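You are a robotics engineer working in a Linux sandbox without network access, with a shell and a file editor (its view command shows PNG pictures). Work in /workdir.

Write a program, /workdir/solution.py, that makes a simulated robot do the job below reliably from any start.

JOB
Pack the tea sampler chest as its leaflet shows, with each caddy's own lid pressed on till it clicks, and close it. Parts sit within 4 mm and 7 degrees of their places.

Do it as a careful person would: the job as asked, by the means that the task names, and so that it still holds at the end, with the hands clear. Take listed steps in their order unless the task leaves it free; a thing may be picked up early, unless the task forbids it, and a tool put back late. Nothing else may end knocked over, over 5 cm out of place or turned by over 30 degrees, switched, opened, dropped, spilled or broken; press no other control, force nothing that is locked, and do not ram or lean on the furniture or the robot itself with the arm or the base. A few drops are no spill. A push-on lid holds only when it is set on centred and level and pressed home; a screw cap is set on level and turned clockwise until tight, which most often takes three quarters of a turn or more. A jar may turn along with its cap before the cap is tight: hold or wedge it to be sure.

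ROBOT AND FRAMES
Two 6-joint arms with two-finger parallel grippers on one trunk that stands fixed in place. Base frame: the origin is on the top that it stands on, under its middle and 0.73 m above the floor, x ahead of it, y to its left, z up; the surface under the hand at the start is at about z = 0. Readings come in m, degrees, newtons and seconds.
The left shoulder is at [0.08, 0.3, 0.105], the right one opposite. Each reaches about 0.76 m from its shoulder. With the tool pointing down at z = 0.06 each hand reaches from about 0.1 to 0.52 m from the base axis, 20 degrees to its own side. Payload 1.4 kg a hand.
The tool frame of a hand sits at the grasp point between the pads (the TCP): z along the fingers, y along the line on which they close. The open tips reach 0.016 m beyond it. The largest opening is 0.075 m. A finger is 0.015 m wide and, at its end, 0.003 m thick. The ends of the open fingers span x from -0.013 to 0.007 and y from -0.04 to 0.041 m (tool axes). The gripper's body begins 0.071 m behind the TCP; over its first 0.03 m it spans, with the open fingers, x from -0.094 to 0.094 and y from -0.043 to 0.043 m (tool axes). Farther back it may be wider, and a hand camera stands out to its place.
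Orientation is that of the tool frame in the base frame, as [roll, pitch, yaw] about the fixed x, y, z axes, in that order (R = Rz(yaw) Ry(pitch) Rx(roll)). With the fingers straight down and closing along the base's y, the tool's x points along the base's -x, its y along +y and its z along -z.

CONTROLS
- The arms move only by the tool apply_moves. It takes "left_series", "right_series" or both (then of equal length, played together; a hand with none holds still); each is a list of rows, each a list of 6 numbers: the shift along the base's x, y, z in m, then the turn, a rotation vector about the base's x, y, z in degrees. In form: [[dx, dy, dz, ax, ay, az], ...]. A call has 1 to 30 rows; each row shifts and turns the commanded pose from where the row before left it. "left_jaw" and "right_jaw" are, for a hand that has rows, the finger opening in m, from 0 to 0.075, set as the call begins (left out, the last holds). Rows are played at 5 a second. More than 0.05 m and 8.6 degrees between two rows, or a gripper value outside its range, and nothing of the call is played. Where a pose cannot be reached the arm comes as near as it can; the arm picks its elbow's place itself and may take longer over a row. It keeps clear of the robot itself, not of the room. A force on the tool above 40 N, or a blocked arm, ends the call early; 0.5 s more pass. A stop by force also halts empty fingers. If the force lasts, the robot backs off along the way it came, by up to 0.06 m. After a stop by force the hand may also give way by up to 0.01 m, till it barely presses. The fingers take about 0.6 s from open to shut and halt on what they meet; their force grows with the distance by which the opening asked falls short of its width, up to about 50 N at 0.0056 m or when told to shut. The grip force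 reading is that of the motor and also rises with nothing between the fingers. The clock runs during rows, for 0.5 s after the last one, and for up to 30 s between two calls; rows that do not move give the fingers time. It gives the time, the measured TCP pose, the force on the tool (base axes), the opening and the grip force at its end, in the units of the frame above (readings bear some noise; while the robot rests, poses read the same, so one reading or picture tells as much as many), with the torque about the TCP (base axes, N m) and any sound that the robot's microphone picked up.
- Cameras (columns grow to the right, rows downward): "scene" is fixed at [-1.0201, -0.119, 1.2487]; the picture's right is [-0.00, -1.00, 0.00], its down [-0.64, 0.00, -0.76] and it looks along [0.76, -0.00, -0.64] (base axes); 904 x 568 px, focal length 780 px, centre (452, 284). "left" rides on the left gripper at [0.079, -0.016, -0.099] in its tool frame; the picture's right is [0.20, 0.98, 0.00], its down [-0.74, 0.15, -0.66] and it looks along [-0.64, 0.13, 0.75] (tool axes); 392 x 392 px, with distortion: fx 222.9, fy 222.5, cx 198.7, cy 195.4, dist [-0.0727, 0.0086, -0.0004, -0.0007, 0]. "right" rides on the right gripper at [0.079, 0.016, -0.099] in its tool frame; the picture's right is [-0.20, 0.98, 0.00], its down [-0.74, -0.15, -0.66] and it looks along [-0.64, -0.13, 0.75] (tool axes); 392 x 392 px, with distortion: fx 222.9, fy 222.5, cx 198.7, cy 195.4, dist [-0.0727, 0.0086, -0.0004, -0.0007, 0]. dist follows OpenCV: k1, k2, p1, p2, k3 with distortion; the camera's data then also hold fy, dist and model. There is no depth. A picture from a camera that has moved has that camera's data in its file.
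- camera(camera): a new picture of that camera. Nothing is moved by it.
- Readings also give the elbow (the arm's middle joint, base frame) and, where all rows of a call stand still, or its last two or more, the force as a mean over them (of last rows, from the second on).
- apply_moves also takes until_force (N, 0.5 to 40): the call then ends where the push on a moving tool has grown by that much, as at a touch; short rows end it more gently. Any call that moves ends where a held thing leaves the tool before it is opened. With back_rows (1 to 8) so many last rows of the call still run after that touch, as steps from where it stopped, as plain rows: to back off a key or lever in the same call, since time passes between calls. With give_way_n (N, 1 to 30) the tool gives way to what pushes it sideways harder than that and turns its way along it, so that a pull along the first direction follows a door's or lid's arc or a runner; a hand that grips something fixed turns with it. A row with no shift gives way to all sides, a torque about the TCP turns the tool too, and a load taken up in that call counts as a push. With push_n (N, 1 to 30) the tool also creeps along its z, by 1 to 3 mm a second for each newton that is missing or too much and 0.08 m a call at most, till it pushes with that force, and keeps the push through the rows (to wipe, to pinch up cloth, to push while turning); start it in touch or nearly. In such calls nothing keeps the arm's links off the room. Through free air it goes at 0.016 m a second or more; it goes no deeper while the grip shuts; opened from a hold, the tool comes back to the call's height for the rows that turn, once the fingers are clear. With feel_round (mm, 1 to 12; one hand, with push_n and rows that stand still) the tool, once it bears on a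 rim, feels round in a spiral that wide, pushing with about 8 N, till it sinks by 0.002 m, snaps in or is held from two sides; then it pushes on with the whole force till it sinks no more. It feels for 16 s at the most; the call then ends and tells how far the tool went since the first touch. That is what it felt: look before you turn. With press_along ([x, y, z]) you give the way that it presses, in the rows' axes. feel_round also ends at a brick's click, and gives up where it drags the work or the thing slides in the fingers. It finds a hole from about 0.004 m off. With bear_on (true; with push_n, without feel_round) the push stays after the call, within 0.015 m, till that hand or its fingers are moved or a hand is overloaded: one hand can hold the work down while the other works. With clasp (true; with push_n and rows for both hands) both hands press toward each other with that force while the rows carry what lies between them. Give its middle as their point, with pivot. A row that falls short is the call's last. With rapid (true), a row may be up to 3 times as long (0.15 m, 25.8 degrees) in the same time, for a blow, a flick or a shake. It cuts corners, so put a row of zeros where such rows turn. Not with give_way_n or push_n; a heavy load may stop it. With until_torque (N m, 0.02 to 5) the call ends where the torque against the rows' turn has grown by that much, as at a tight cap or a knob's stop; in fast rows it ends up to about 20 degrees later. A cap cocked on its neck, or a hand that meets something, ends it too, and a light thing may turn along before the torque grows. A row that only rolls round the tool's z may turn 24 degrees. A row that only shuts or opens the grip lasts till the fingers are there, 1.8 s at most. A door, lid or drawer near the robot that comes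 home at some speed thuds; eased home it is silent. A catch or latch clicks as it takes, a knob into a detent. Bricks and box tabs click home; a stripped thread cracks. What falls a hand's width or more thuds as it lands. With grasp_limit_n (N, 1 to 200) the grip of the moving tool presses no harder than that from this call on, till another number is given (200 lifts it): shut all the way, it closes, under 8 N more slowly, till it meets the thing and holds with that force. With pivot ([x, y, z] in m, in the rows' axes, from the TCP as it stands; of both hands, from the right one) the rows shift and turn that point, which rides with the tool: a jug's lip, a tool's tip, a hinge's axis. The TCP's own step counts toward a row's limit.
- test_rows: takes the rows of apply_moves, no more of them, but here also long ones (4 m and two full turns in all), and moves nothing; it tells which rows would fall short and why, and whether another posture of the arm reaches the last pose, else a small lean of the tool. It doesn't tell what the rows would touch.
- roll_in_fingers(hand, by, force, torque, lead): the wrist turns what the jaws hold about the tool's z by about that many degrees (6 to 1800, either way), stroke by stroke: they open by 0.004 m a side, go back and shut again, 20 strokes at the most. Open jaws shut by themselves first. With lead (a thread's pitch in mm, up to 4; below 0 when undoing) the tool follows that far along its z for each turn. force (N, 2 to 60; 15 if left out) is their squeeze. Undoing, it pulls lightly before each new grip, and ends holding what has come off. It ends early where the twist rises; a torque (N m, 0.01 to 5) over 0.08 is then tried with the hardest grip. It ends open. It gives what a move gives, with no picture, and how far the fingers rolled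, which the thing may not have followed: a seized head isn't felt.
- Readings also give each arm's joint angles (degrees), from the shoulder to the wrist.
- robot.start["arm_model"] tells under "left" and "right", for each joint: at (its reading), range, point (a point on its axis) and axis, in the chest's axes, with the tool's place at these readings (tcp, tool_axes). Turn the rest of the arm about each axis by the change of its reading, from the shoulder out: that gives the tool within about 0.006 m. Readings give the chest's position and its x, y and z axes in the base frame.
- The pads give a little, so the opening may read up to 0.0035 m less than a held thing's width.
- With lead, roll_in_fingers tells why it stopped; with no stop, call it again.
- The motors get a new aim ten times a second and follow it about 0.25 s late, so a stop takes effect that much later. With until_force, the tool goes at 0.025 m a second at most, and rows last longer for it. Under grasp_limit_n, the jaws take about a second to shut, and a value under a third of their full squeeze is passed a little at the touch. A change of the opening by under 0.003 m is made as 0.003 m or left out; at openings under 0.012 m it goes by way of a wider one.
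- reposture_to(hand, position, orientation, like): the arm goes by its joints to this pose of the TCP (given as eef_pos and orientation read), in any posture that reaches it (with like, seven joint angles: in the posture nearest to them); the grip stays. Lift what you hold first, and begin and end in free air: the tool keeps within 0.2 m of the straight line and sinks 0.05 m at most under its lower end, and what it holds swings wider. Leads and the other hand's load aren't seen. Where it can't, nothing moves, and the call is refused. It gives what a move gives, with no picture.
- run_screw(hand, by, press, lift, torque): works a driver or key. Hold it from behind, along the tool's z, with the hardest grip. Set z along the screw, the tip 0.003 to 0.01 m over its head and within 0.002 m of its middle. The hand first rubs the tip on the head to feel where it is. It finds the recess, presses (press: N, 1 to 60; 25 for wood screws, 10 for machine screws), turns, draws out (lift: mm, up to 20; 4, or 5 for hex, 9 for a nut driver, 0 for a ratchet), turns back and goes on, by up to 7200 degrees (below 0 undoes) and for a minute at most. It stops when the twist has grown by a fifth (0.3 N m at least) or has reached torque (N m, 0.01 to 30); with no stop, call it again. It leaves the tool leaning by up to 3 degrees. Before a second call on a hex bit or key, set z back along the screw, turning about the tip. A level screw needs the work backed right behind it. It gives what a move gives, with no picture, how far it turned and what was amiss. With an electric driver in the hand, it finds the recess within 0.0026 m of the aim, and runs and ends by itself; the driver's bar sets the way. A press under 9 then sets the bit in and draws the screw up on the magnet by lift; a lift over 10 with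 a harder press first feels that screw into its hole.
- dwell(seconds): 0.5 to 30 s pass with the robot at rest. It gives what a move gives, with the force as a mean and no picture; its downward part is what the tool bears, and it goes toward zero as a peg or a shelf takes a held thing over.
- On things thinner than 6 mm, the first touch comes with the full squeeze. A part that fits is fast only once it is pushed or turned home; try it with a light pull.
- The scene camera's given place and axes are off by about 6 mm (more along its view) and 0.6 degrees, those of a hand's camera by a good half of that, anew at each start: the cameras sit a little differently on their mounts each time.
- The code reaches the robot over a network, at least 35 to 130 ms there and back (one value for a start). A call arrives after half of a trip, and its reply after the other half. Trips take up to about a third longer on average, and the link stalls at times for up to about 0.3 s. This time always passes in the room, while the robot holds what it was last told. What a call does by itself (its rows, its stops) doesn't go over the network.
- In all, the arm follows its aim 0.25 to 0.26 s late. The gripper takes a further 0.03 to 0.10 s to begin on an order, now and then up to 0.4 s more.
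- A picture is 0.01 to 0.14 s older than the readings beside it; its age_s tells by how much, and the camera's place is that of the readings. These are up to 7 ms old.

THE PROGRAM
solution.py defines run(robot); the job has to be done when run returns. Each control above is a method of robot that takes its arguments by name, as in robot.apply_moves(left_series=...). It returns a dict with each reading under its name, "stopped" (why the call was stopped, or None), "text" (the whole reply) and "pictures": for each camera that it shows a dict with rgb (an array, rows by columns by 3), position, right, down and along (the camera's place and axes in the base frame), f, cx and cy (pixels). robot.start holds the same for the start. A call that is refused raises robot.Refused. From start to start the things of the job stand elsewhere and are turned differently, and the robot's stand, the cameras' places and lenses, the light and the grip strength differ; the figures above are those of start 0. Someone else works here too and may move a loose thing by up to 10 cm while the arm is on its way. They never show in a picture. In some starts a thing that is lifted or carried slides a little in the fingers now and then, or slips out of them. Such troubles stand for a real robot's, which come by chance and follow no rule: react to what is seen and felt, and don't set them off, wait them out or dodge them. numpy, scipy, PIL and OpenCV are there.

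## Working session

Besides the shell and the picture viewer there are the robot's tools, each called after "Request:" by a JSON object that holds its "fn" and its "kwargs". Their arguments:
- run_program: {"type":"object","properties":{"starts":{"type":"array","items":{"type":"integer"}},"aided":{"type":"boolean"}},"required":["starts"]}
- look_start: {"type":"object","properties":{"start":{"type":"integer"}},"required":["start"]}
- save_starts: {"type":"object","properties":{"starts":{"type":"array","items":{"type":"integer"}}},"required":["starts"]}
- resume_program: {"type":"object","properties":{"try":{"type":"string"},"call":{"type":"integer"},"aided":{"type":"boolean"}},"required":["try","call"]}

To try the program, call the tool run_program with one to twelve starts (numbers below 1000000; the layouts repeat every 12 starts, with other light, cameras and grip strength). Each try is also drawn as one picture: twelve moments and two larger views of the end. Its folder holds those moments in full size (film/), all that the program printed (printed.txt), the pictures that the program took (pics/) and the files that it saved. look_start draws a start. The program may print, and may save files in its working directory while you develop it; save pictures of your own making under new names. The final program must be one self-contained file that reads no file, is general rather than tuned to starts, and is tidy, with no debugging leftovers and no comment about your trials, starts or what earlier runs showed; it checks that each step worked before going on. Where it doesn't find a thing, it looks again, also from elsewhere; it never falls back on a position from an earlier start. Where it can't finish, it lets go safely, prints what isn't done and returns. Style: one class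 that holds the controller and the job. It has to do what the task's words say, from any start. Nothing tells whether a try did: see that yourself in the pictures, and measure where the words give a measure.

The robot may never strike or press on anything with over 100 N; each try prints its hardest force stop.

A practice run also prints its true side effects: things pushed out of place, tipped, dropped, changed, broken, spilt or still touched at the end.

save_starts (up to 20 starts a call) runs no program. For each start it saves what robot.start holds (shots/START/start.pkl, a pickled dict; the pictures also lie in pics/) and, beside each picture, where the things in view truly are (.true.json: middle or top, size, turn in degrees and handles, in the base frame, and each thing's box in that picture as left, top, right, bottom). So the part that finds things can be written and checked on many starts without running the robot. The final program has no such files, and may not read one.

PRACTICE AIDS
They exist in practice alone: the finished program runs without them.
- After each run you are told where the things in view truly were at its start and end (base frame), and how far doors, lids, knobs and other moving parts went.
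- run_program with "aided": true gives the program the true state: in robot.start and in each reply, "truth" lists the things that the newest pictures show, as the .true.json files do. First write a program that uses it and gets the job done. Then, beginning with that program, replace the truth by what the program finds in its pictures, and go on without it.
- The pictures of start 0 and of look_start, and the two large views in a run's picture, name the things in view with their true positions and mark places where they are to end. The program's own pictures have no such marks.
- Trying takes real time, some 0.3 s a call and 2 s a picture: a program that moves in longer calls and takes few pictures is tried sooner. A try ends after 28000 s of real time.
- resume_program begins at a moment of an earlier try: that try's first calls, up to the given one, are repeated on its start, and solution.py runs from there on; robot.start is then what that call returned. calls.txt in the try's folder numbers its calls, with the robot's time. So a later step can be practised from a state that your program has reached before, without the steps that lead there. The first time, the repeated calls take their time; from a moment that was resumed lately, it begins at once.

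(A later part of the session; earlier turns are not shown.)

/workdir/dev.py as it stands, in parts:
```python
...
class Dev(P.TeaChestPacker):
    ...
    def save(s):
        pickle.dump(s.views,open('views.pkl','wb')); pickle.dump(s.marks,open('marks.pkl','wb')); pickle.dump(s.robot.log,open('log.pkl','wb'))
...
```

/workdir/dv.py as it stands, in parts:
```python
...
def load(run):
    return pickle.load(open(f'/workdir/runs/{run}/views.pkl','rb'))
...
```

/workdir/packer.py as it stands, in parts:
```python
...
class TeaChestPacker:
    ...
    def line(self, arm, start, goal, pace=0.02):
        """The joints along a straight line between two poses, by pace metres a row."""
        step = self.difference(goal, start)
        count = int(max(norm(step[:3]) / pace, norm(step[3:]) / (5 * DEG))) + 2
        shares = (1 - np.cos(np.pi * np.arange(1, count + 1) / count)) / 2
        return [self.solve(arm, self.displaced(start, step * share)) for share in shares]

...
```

View /workdir/runs/046_start128/film.png

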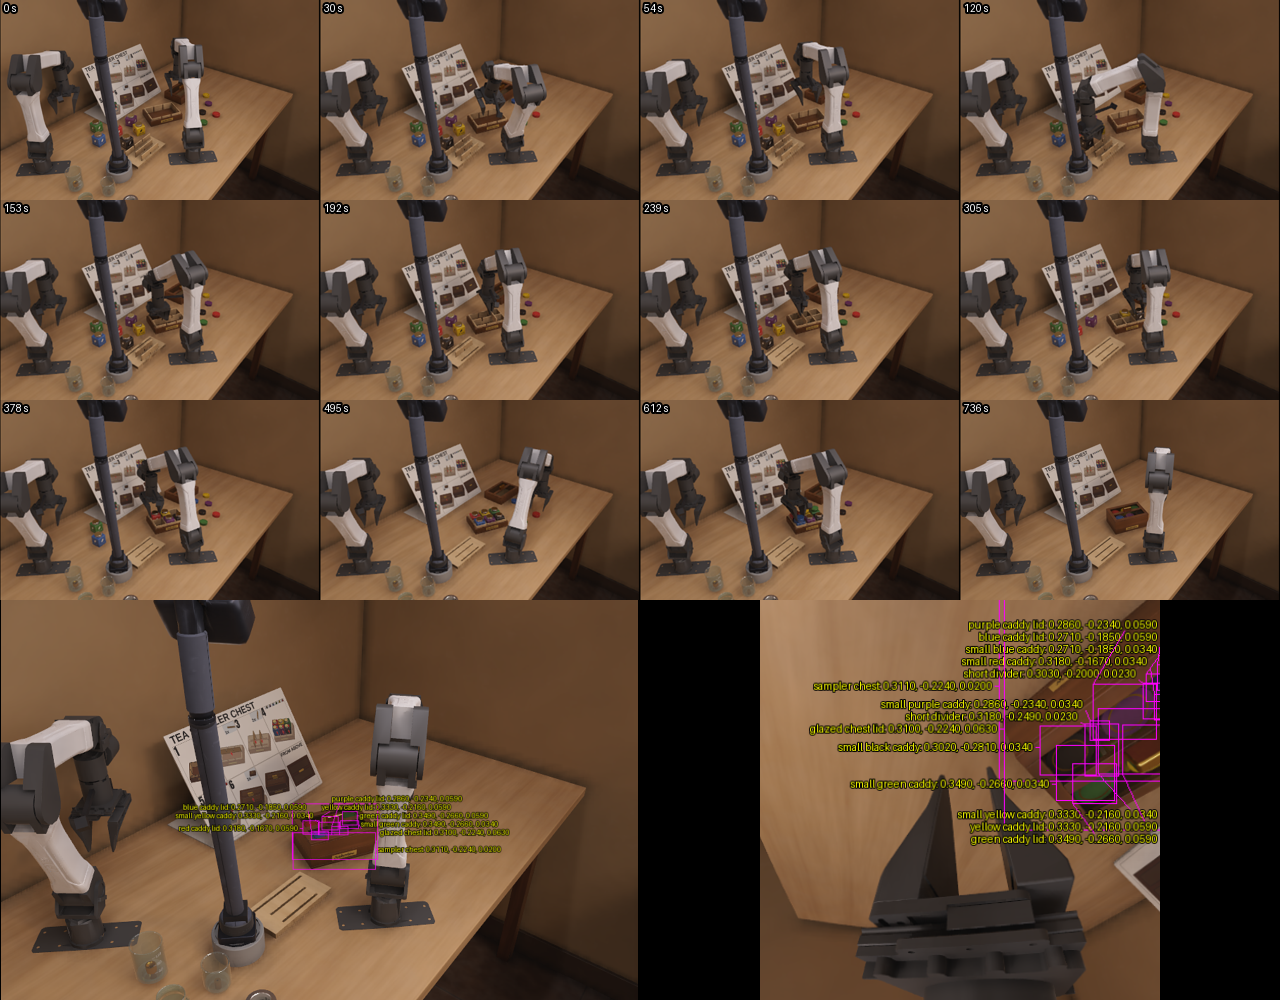

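View /workdir/runs/046_start133/film.png

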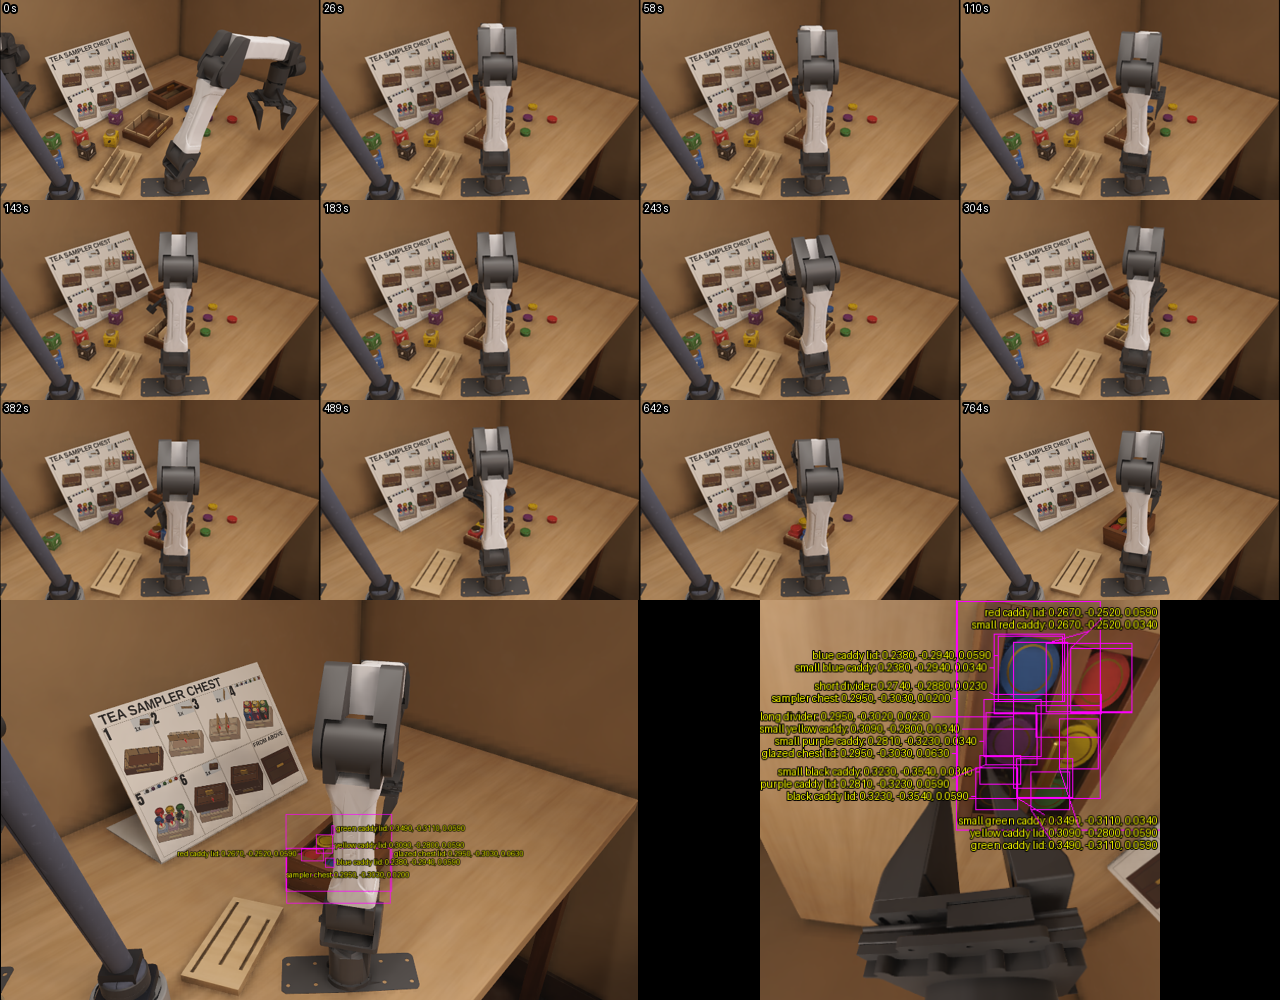

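View /workdir/v/firstlast046.png

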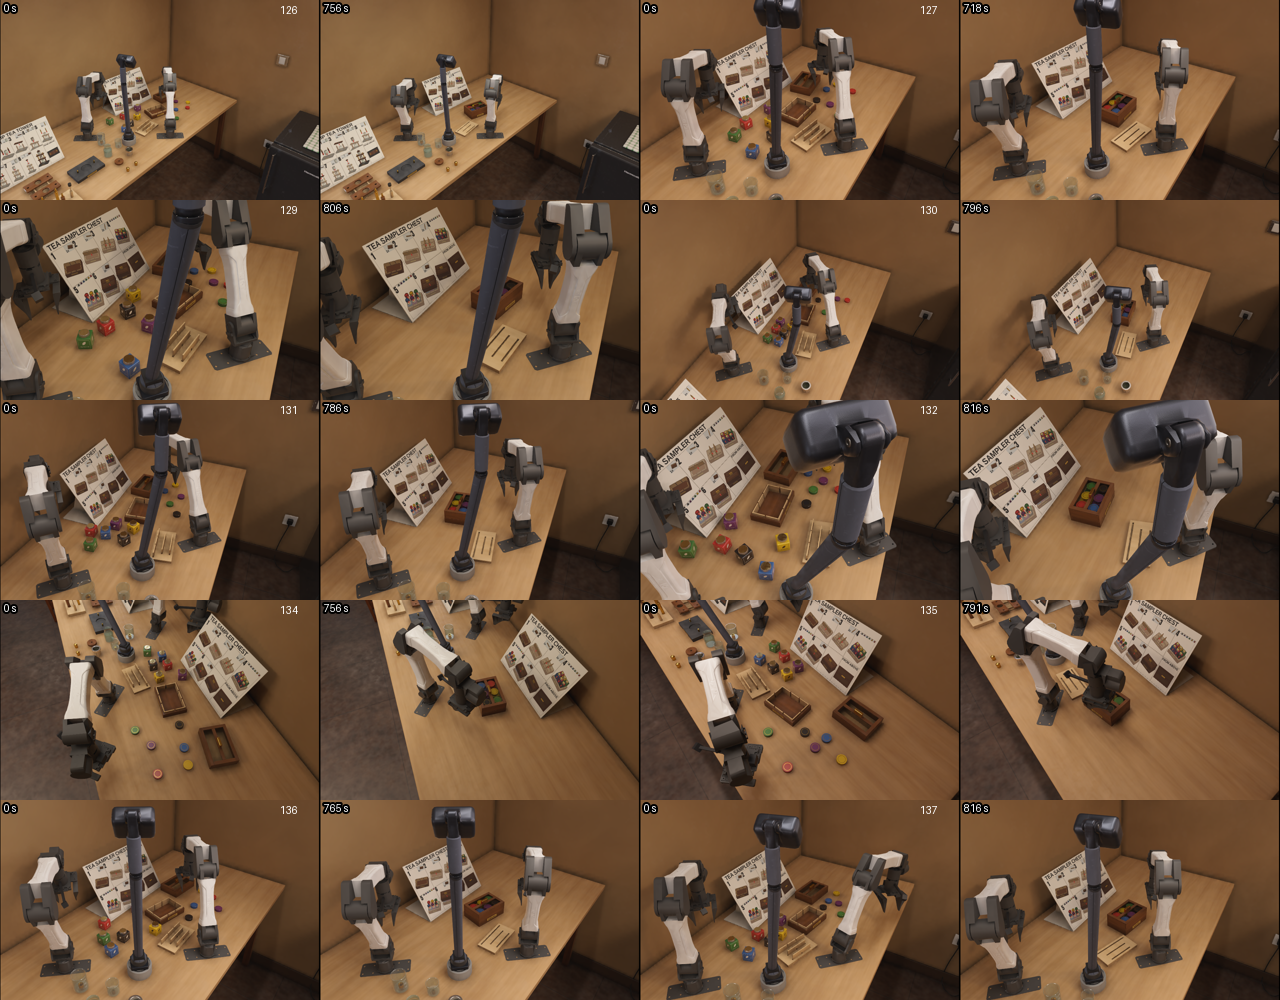

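```bash
cd /workdir && python - <<'EOF'
import json, glob, numpy as np, os
from PIL import Image, ImageDraw
def tcp(c):
    A=np.array([c['right'],c['down'],c['along']]).T
    B=np.array([[-0.20,0.98,0],[-0.74,-0.15,-0.66],[-0.64,-0.13,0.75]]).T
    R=A@np.linalg.inv(B); return np.array(c['position'])-R@np.array([0.079,0.016,-0.099])
for s,T in ((128,31),(133,27)):
    t={int(l.split()[0]):float(l.split()[1]) for l in open(f'runs/046_start{s}/calls.txt') if l[0].isdigit()}
    z=[round(tcp(json.load(open(f)))[2],3) for f in sorted(glob.glob(f'runs/046_start{s}/pics/*_right.json')) if t.get(int(os.path.basename(f)[:3]),0)<T]
    print(s,'right TCP heights in the first',T,'s:',[float(a) for a in z])
ch={int(l.split()[0]):np.array(l.split('|')[0].split()[2:4],float) for l in open('ends046.txt')}
out=Image.new('RGB',(1320,660))
for i,s in enumerate(sorted(ch)):
    good=[]
    for f in sorted(glob.glob(f'runs/046_start{s}/pics/*_right.json')):
        c=json.load(open(f)); p=tcp(c)
        good.append((f,np.linalg.norm(p[:2]-ch[s]),p[2]))
    # the last picture over the chest before the hand leaves for the chest lid
    far=max(k for k,g in enumerate(good) if g[1]>0.17)
    k=max(k for k,g in enumerate(good[:far]) if g[1]<0.075)
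    im=Image.open(good[k][0].replace('.json','.png')).convert('RGB').crop((40,0,370,250)).resize((330,220),Image.LANCZOS)
    im=im.point(lambda v:int(255*(v/255)**0.7))
    out.paste(im,((i%4)*330,(i//4)*220)); ImageDraw.Draw(out).text(((i%4)*330+4,(i//4)*220+4),f'{s} {os.path.basename(good[k][0])[:3]}',fill='white')
out.save('v/open046.png')
EOF
```

```text
128 right TCP heights in the first 31 s: [0.12, 0.12, 0.12, 0.136, 0.117, 0.094, 0.139, 0.016, 0.096, 0.084, 0.075, 0.101, 0.059, 0.148, 0.137, 0.137]
133 right TCP heights in the first 27 s: [0.118, 0.118, 0.118, 0.139, 0.117, 0.094, 0.081, 0.107, 0.064, 0.152, 0.141, 0.14]
```

View /workdir/v/open046.png

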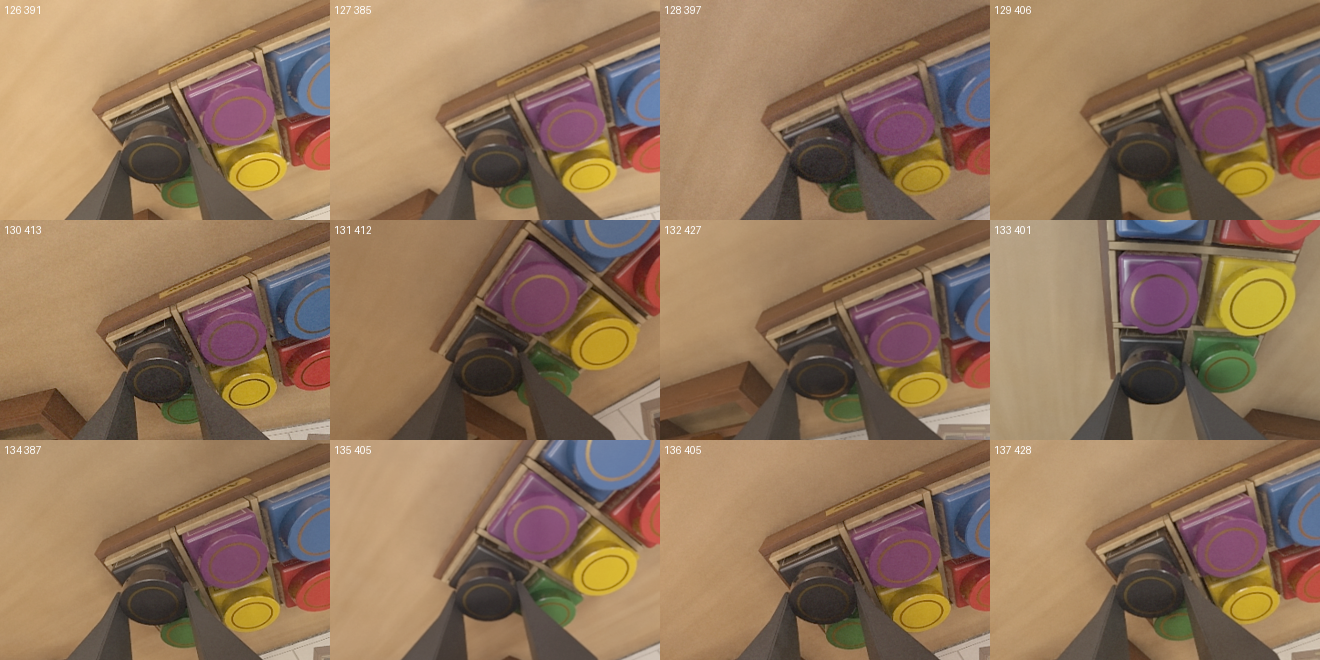

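```bash
cd /workdir && ls runs/046_start128/pics | grep json | head -26 | tr '\n' ' '; echo; head -36 runs/046_start128/calls.txt | tr '\n' ';'; echo; python - <<'EOF'
import json, glob, numpy as np, os
for s in (128,133):
  for f in sorted(glob.glob(f'runs/046_start{s}/pics/*_right.json'))[:17]:
    c=json.load(open(f))
    print(s,os.path.basename(f)[:3],np.round(c['position'],3),'along',np.round(c['along'],2),'right',np.round(c['right'],2), 'down',np.round(c['down'],2))
print(c)
EOF
sed -n "$(grep -n 'def look_round' solution.py | cut -d: -f1),+48p" solution.py
```

```text
000_left.json 000_right.json 000_scene.json 001_left.json 003_left.json 007_right.json 009_right.json 012_right.json 015_right.json 017_right.json 020_right.json 022_right.json 025_right.json 027_right.json 030_right.json 032_right.json 034_right.json 037_right.json 039_right.json 041_right.json 044_right.json 046_right.json 049_right.json 053_left.json 056_left.json 058_left.json 
1 0.1 s camera;2 1.6 s apply_moves;3 1.7 s camera;4 3.3 s apply_moves;5 5.1 s apply_moves;6 5.2 s camera;7 6.6 s apply_moves;8 6.7 s camera;9 8.1 s apply_moves;10 9.5 s apply_moves;11 9.6 s camera;12 12.2 s apply_moves;13 12.3 s camera;14 16.3 s apply_moves;15 16.4 s camera;16 21.5 s apply_moves;17 21.6 s camera;18 25.7 s apply_moves;19 25.8 s camera;20 30.3 s apply_moves;21 30.4 s camera;22 33.7 s apply_moves;23 33.8 s camera;24 36.0 s apply_moves;25 36.0 s camera;26 38.0 s apply_moves;27 38.0 s camera;28 40.3 s apply_moves;29 40.4 s camera;30 42.7 s apply_moves;31 42.8 s camera;32 45.1 s apply_moves;33 45.1 s camera;34 46.6 s apply_moves;35 46.7 s camera;36 48.5 s apply_moves;
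128 000 [ 0.32  -0.279  0.222] along [ 0.62 -0.13 -0.77] right [ 0.21  0.98 -0.  ] down [ 0.76 -0.16  0.63]
128 007 [ 0.32  -0.279  0.222] along [ 0.62 -0.13 -0.77] right [ 0.21  0.98 -0.  ] down [ 0.76 -0.16  0.63]
128 009 [ 0.32  -0.279  0.222] along [ 0.62 -0.13 -0.77] right [ 0.21  0.98 -0.  ] down [ 0.76 -0.16  0.63]
128 012 [ 0.321 -0.238  0.231] along [ 0.7  -0.01 -0.72] right [0.03 1.   0.01] down [ 0.72 -0.03  0.7 ]
128 015 [ 0.235 -0.224  0.218] along [ 0.64  0.02 -0.77] right [-0.05  1.   -0.01] down [0.76 0.05 0.64]
128 017 [ 0.366 -0.127  0.192] along [ 0.06 -0.67 -0.74] right [ 0.99  0.12 -0.03] down [ 0.11 -0.73  0.67]
128 020 [ 0.236 -0.227  0.24 ] along [ 0.64  0.   -0.77] right [-0.03  1.   -0.02] down [0.77 0.03 0.64]
128 022 [ 0.31  -0.31   0.198] along [ 0.03  0.63 -0.77] right [-1.    0.06  0.01] down [0.05 0.77 0.64]
128 025 [ 0.173 -0.248  0.146] along [ 0.9   0.09 -0.43] right [-0.06  0.99  0.09] down [ 0.44 -0.06  0.9 ]
128 027 [ 0.318 -0.233  0.234] along [ 0.69 -0.07 -0.72] right [ 0.08  1.   -0.01] down [ 0.72 -0.05  0.69]
128 030 [ 0.322 -0.346  0.231] along [ 0.57 -0.35 -0.74] right [ 0.5   0.86 -0.02] down [ 0.65 -0.36  0.67]
128 032 [ 0.268 -0.435  0.233] along [ 0.41 -0.56 -0.72] right [ 0.79  0.61 -0.02] down [ 0.45 -0.57  0.69]
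128 034 [ 0.162 -0.313  0.24 ] along [ 0.53 -0.38 -0.75] right [ 0.56  0.83 -0.02] down [ 0.63 -0.41  0.66]
128 037 [ 0.149 -0.244  0.238] along [ 0.63  0.05 -0.77] right [-0.1   0.99 -0.02] down [0.77 0.09 0.63]
128 039 [ 0.088 -0.214  0.242] along [ 0.47  0.45 -0.76] right [-0.71  0.7  -0.02] down [0.53 0.55 0.65]
128 041 [ 0.117 -0.147  0.24 ] along [ 0.45  0.47 -0.76] right [-0.73  0.68 -0.02] down [0.5  0.57 0.65]
128 044 [ 0.149 -0.085  0.238] along [ 0.45  0.47 -0.76] right [-0.74  0.68 -0.02] down [0.51 0.57 0.65]
133 000 [ 0.111 -0.611  0.218] along [ 0.64 -0.14 -0.75] right [ 0.2   0.98 -0.01] down [ 0.74 -0.15  0.66]
133 006 [ 0.111 -0.611  0.218] along [ 0.64 -0.14 -0.75] right [ 0.21  0.98 -0.01] down [ 0.74 -0.15  0.66]
133 009 [ 0.111 -0.611  0.218] along [ 0.64 -0.14 -0.75] right [ 0.21  0.98 -0.01] down [ 0.74 -0.15  0.66]
133 013 [ 0.322 -0.239  0.236] along [ 0.69 -0.01 -0.73] right [0.03 1.   0.02] down [ 0.73 -0.03  0.69]
133 015 [ 0.246 -0.329  0.215] along [ 0.49  0.47 -0.74] right [-0.71  0.7  -0.03] down [0.5  0.54 0.67]
133 018 [ 0.324 -0.144  0.196] along [ 0.14 -0.65 -0.75] right [0.98 0.17 0.03] down [ 0.11 -0.74  0.66]
133 021 [ 0.222 -0.289  0.235] along [ 0.67 -0.14 -0.73] right [0.21 0.98 0.01] down [ 0.71 -0.16  0.68]
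133 023 [ 0.276 -0.38   0.196] along [ 0.21  0.63 -0.75] right [-0.96  0.29 -0.02] down [0.2  0.72 0.67]
133 026 [ 0.206 -0.417  0.145] along [ 0.62  0.67 -0.41] right [-0.71  0.7   0.05] down [0.32 0.26 0.91]
133 028 [ 0.327 -0.238  0.231] along [ 0.72 -0.   -0.7 ] right [0.01 1.   0.01] down [ 0.7  -0.02  0.72]
133 031 [ 0.328 -0.357  0.229] along [ 0.63 -0.31 -0.71] right [ 0.44  0.9  -0.  ] down [ 0.64 -0.31  0.7 ]
133 033 [ 0.274 -0.446  0.236] along [ 0.44 -0.52 -0.73] right [ 0.76  0.65 -0.  ] down [ 0.48 -0.55  0.68]
133 035 [ 0.165 -0.324  0.235] along [ 0.59 -0.34 -0.73] right [0.51 0.86 0.  ] down [ 0.63 -0.37  0.68]
133 038 [ 0.158 -0.25   0.236] along [ 0.67  0.11 -0.74] right [-0.15  0.99  0.01] down [0.73 0.1  0.68]
133 040 [ 0.098 -0.212  0.236] along [ 0.44  0.52 -0.73] right [-0.76  0.65  0.  ] down [0.48 0.55 0.68]
133 042 [ 0.129 -0.146  0.235] along [ 0.42  0.54 -0.73] right [-0.78  0.63  0.01] down [0.46 0.57 0.68]
133 045 [ 0.161 -0.085  0.237] along [ 0.42  0.54 -0.73] right [-0.78  0.63  0.01] down [0.46 0.57 0.68]
{'position': [0.1606, -0.0848, 0.2367], 'right': [-0.78, 0.6257, 0.0094], 'down': [0.4633, 0.5674, 0.6807], 'along': [0.4206, 0.5353, -0.7325], 'f': 222.9, 'cx': 198.7, 'cy': 195.4, 'fy': 222.5, 'dist': [-0.0727, 0.0086, -0.0004, -0.0007, 0], 'model': 'radial', 'age_s': 0.031}
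    def look_round(self):
        """Looks over the table and notes the leaflet and the wall behind it.  Returns the views."""
        views = [self.look_from(self.right, self.post(self.right, azimuth, radius, 0.14, turn))
                 for azimuth, radius, turn in SURVEY['right']]
        leaflet = self.find_leaflet(views) if self.leaflet is None else None
        if leaflet is not None:
            lean = self.motion([0, 0, 0, -LEAFLET_LEAN, 0, 0])
            self.leaflet = self.box((-222, 222), (-7, 300), (0, 307)) @ inv(leaflet @ lean)
            self.fixtures += [self.leaflet, self.box((-900, 900), (WALL_BEHIND, 900), (0, 900)) @ inv(leaflet)]
        return views

    def survey(self):
        """Calibrates the arms and notes where everything stands, from views during which the chest stood still."""
        self.calibrate_camera(self.left)
        self.park(self.left)
        self.calibrate_camera(self.right)
        self.locate(self.chest)
        self.study_chest()
        for _ in range(3):
            before, views = self.frame(self.chest), self.look_round()
            self.locate(self.chest, self.right)
            if norm(self.difference(self.frame(self.chest), before) / MM_DEG) < 8:
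                break
        missing = [thing for thing in self.things[1:] if not self.search(views, thing)]
        views = self.study_caddies()
        for thing in missing:
            if not self.search(views, thing):
                self.locate(thing)
        for divider in self.dividers:
            self.fixtures.append(self.box((-90, 90), (-20, 20), (-5, 9)) @ inv(self.frame(divider)))
        self.table = ConvexHull([self.frame(thing)[:2, 3] for thing in self.things]).equations

    # ------------------------------------------------------------------ room for the hand

    def box(self, xs, ys, zs):
        return self.solid([(x, y, z) for x in xs for y in ys for z in zs])

    @staticmethod
    def bare(points):
        """Points that need no room round them."""
        return np.pad(points, ((0, 0), (0, 1)))

    @cache
    def hand(self, *openings):
        """The hand at some openings, in the tool frame: points with the room that each needs, and solids."""
        finger = np.array([(x, opening / MM / 2 - 0.5 + y, z, max(0, -z / 12))
                           for opening in openings for z in np.r_[15, 12:-47:-4]
                           for x in np.linspace(-np.interp(-z, [-15, -12, 46], [5.5, 8.8, 64]), 7, 4)
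                           for y in (0, np.interp(-z, [-13, 11.5, 46], [3.4, 9.25, 36]))])
```

```bash
cd /workdir && python - <<'EOF'
import json, glob, numpy as np, os, cv2
from PIL import Image, ImageDraw
B=np.array([[-0.20,0.98,0],[-0.74,-0.15,-0.66],[-0.64,-0.13,0.75]]).T
def axes(c): return np.array([c['right'],c['down'],c['along']]).T
def tcp(c): return np.array(c['position'])-axes(c)@np.linalg.inv(B)@np.array([0.079,0.016,-0.099])
out=Image.new('RGB',(1200,600))
for r,(s,old,new) in enumerate(((128,(.372,-.207,-72),(.311,-.224,-73)),(133,(.338,-.225,-34),(.295,-.303,-35)))):
    F=sorted(glob.glob(f'runs/046_start{s}/pics/*_right.json'))
    print(s,[(os.path.basename(f)[:3],round(float(tcp(json.load(open(f)))[2]),3)) for f in F[:17]])
    for k,f in enumerate([F[0],F[2],F[3],F[4]]):
        c=json.load(open(f)); im=Image.open(f.replace('.json','.png')).convert('RGB'); d=ImageDraw.Draw(im)
        K=np.array([[c['f'],0,c['cx']],[0,c['fy'],c['cy']],[0,0,1]])
        for (x,y,a),col in((old,'cyan'),(new,'lime')):
            a=np.radians(a); P=np.array([[x+u*np.cos(a)-v*np.sin(a),y+u*np.sin(a)+v*np.cos(a),.035] for u,v in((-.085,-.06),(.085,-.06),(.085,.06),(-.085,.06),(-.085,-.06))])
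            Q=(P-c['position'])@axes(c)
            if Q[:,2].min()>0.02: d.line([tuple(p) for p in (Q/Q[:,2:])@K.T[:,:2]],fill=col,width=2)
        d.text((4,4),f'{s} {os.path.basename(f)[:3]}',fill='white'); out.paste(im.resize((300,300)),(k*300,r*300))
out.save('v/chestmove.png')
EOF
```

```text
128 [('000', 0.12), ('007', 0.12), ('009', 0.12), ('012', 0.136), ('015', 0.117), ('017', 0.094), ('020', 0.139), ('022', 0.096), ('025', 0.086), ('027', 0.138), ('030', 0.133), ('032', 0.138), ('034', 0.14), ('037', 0.136), ('039', 0.142), ('041', 0.14), ('044', 0.137)]
133 [('000', 0.118), ('006', 0.118), ('009', 0.118), ('013', 0.139), ('015', 0.117), ('018', 0.097), ('021', 0.139), ('023', 0.097), ('026', 0.088), ('028', 0.138), ('031', 0.135), ('033', 0.14), ('035', 0.139), ('038', 0.138), ('040', 0.14), ('042', 0.139), ('045', 0.14)]
```

View /workdir/v/chestmove.png

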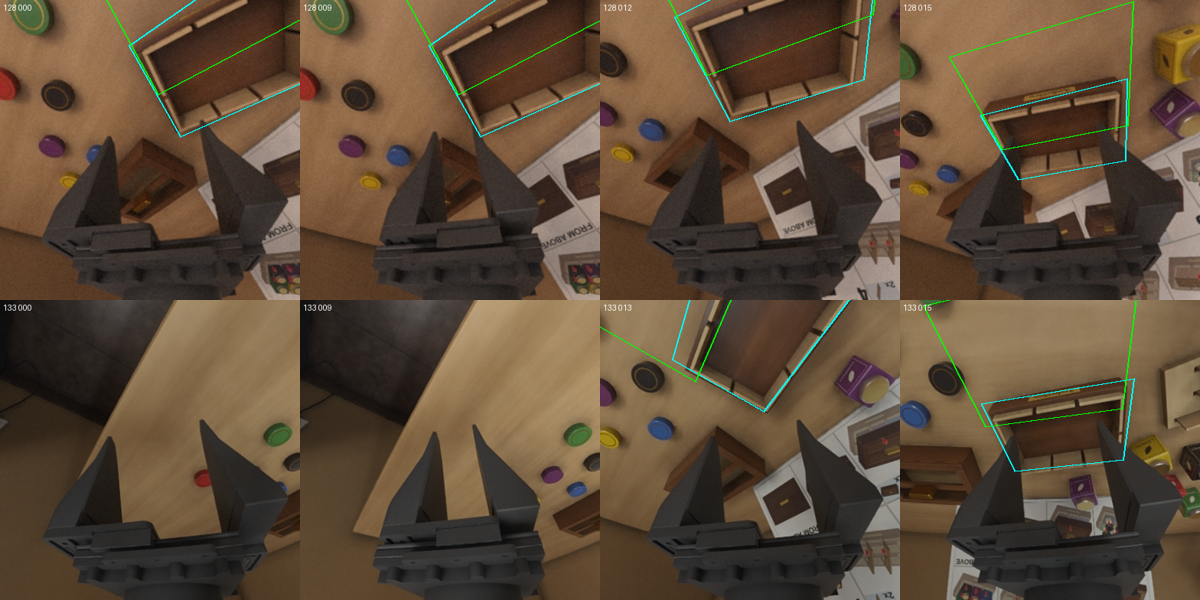

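```bash
cd /workdir && python - <<'EOF'
import json, glob, numpy as np, os
from PIL import Image, ImageDraw
def axes(c): return np.array([c['right'],c['down'],c['along']]).T
out=Image.new('RGB',(1200,600))
for r,(s,old,new) in enumerate(((128,(.372,-.207,-72),(.311,-.224,-73)),(133,(.338,-.225,-34),(.295,-.303,-35)))):
    F=sorted(glob.glob(f'runs/046_start{s}/pics/*_right.json'))
    for k,f in enumerate(F[5:9]):
        c=json.load(open(f)); im=Image.open(f.replace('.json','.png')).convert('RGB'); d=ImageDraw.Draw(im)
        K=np.array([[c['f'],0,c['cx']],[0,c['fy'],c['cy']],[0,0,1]])
        for (x,y,a),col in((old,'cyan'),(new,'lime')):
            a=np.radians(a); P=np.array([[x+u*np.cos(a)-v*np.sin(a),y+u*np.sin(a)+v*np.cos(a),.035] for u,v in((-.085,-.06),(.085,-.06),(.085,.06),(-.085,.06),(-.085,-.06))])
            Q=(P-c['position'])@axes(c)
            if Q[:,2].min()>0.02: d.line([tuple(p) for p in (Q/Q[:,2:])@K.T[:,:2]],fill=col,width=2)
        d.text((4,4),f'{s} {os.path.basename(f)[:3]}',fill='white'); out.paste(im.resize((300,300)),(k*300,r*300))
out.save('v/chestmove2.png')
EOF
sed -n "$(grep -n 'def study_chest' solution.py | cut -d: -f1),+22p" solution.py
```

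```text
    def study_chest(self):
        """Looks at the chest from several sides, which calibrates the arm, and finds its front."""
        arm, front = self.right, 0.0
        for back, turn, height, tilt in CHEST_VIEWS:
            chest = self.frame(self.chest)
            across = chest[:3, 1] * np.sign(chest[:2, 1] @ (chest[:2, 3] - arm.foot))
            azimuth = self.bearing(arm, chest)[0] * DEG
            yaw = np.arctan2(across[1], across[0]) if turn is None else azimuth + turn * DEG
            view = self.look_from(arm, self.leaned(arm, self.hand_pose(
                chest[:3, 3] - back * across + [0, 0, height], yaw, tilt * DEG)))
            if not self.sight(view, self.chest):
                self.locate(self.chest, arm)
            elif turn is None:
                front += self.plate_side(view)
        if front < 0:
            self.attach(self.chest, None, self.frame(self.chest) @ self.flat(yaw=np.pi), RESTING)

    def study_caddies(self):
        """Calibrates the left arm by looking at the caddies from several sides.  Returns the views."""
        views = []
        for azimuth, radius, turn in SURVEY['left']:
            view = self.look_from(self.left, self.post(self.left, azimuth, radius, 0.14, turn))
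            known = [caddy for caddy in self.caddies.values() if caddy.base is not None]
```

View /workdir/v/chestmove2.png

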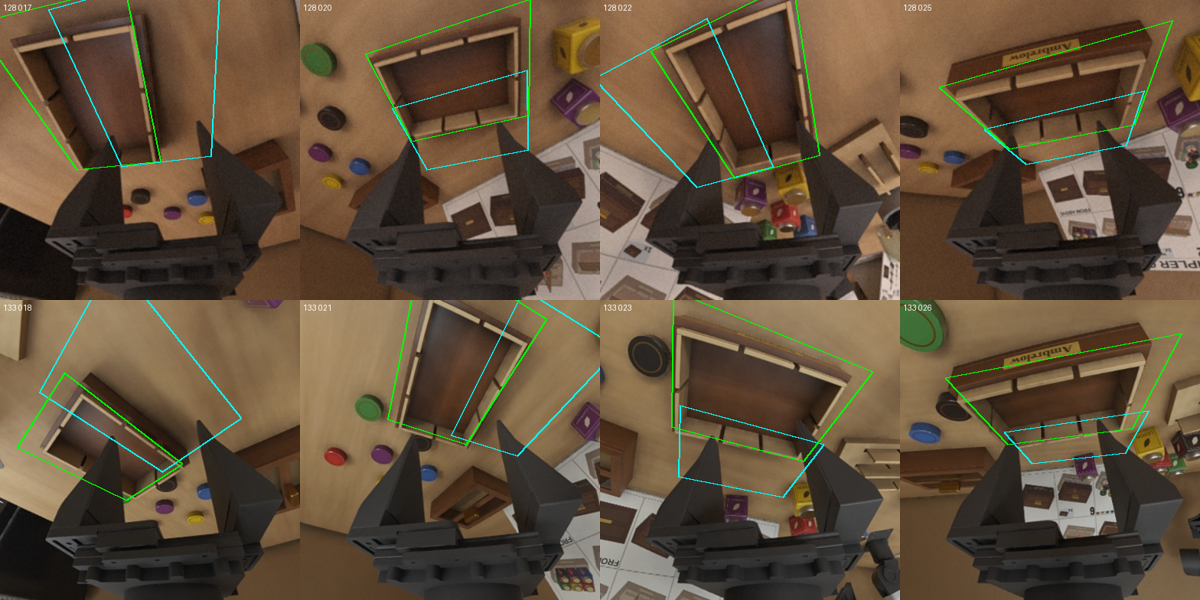

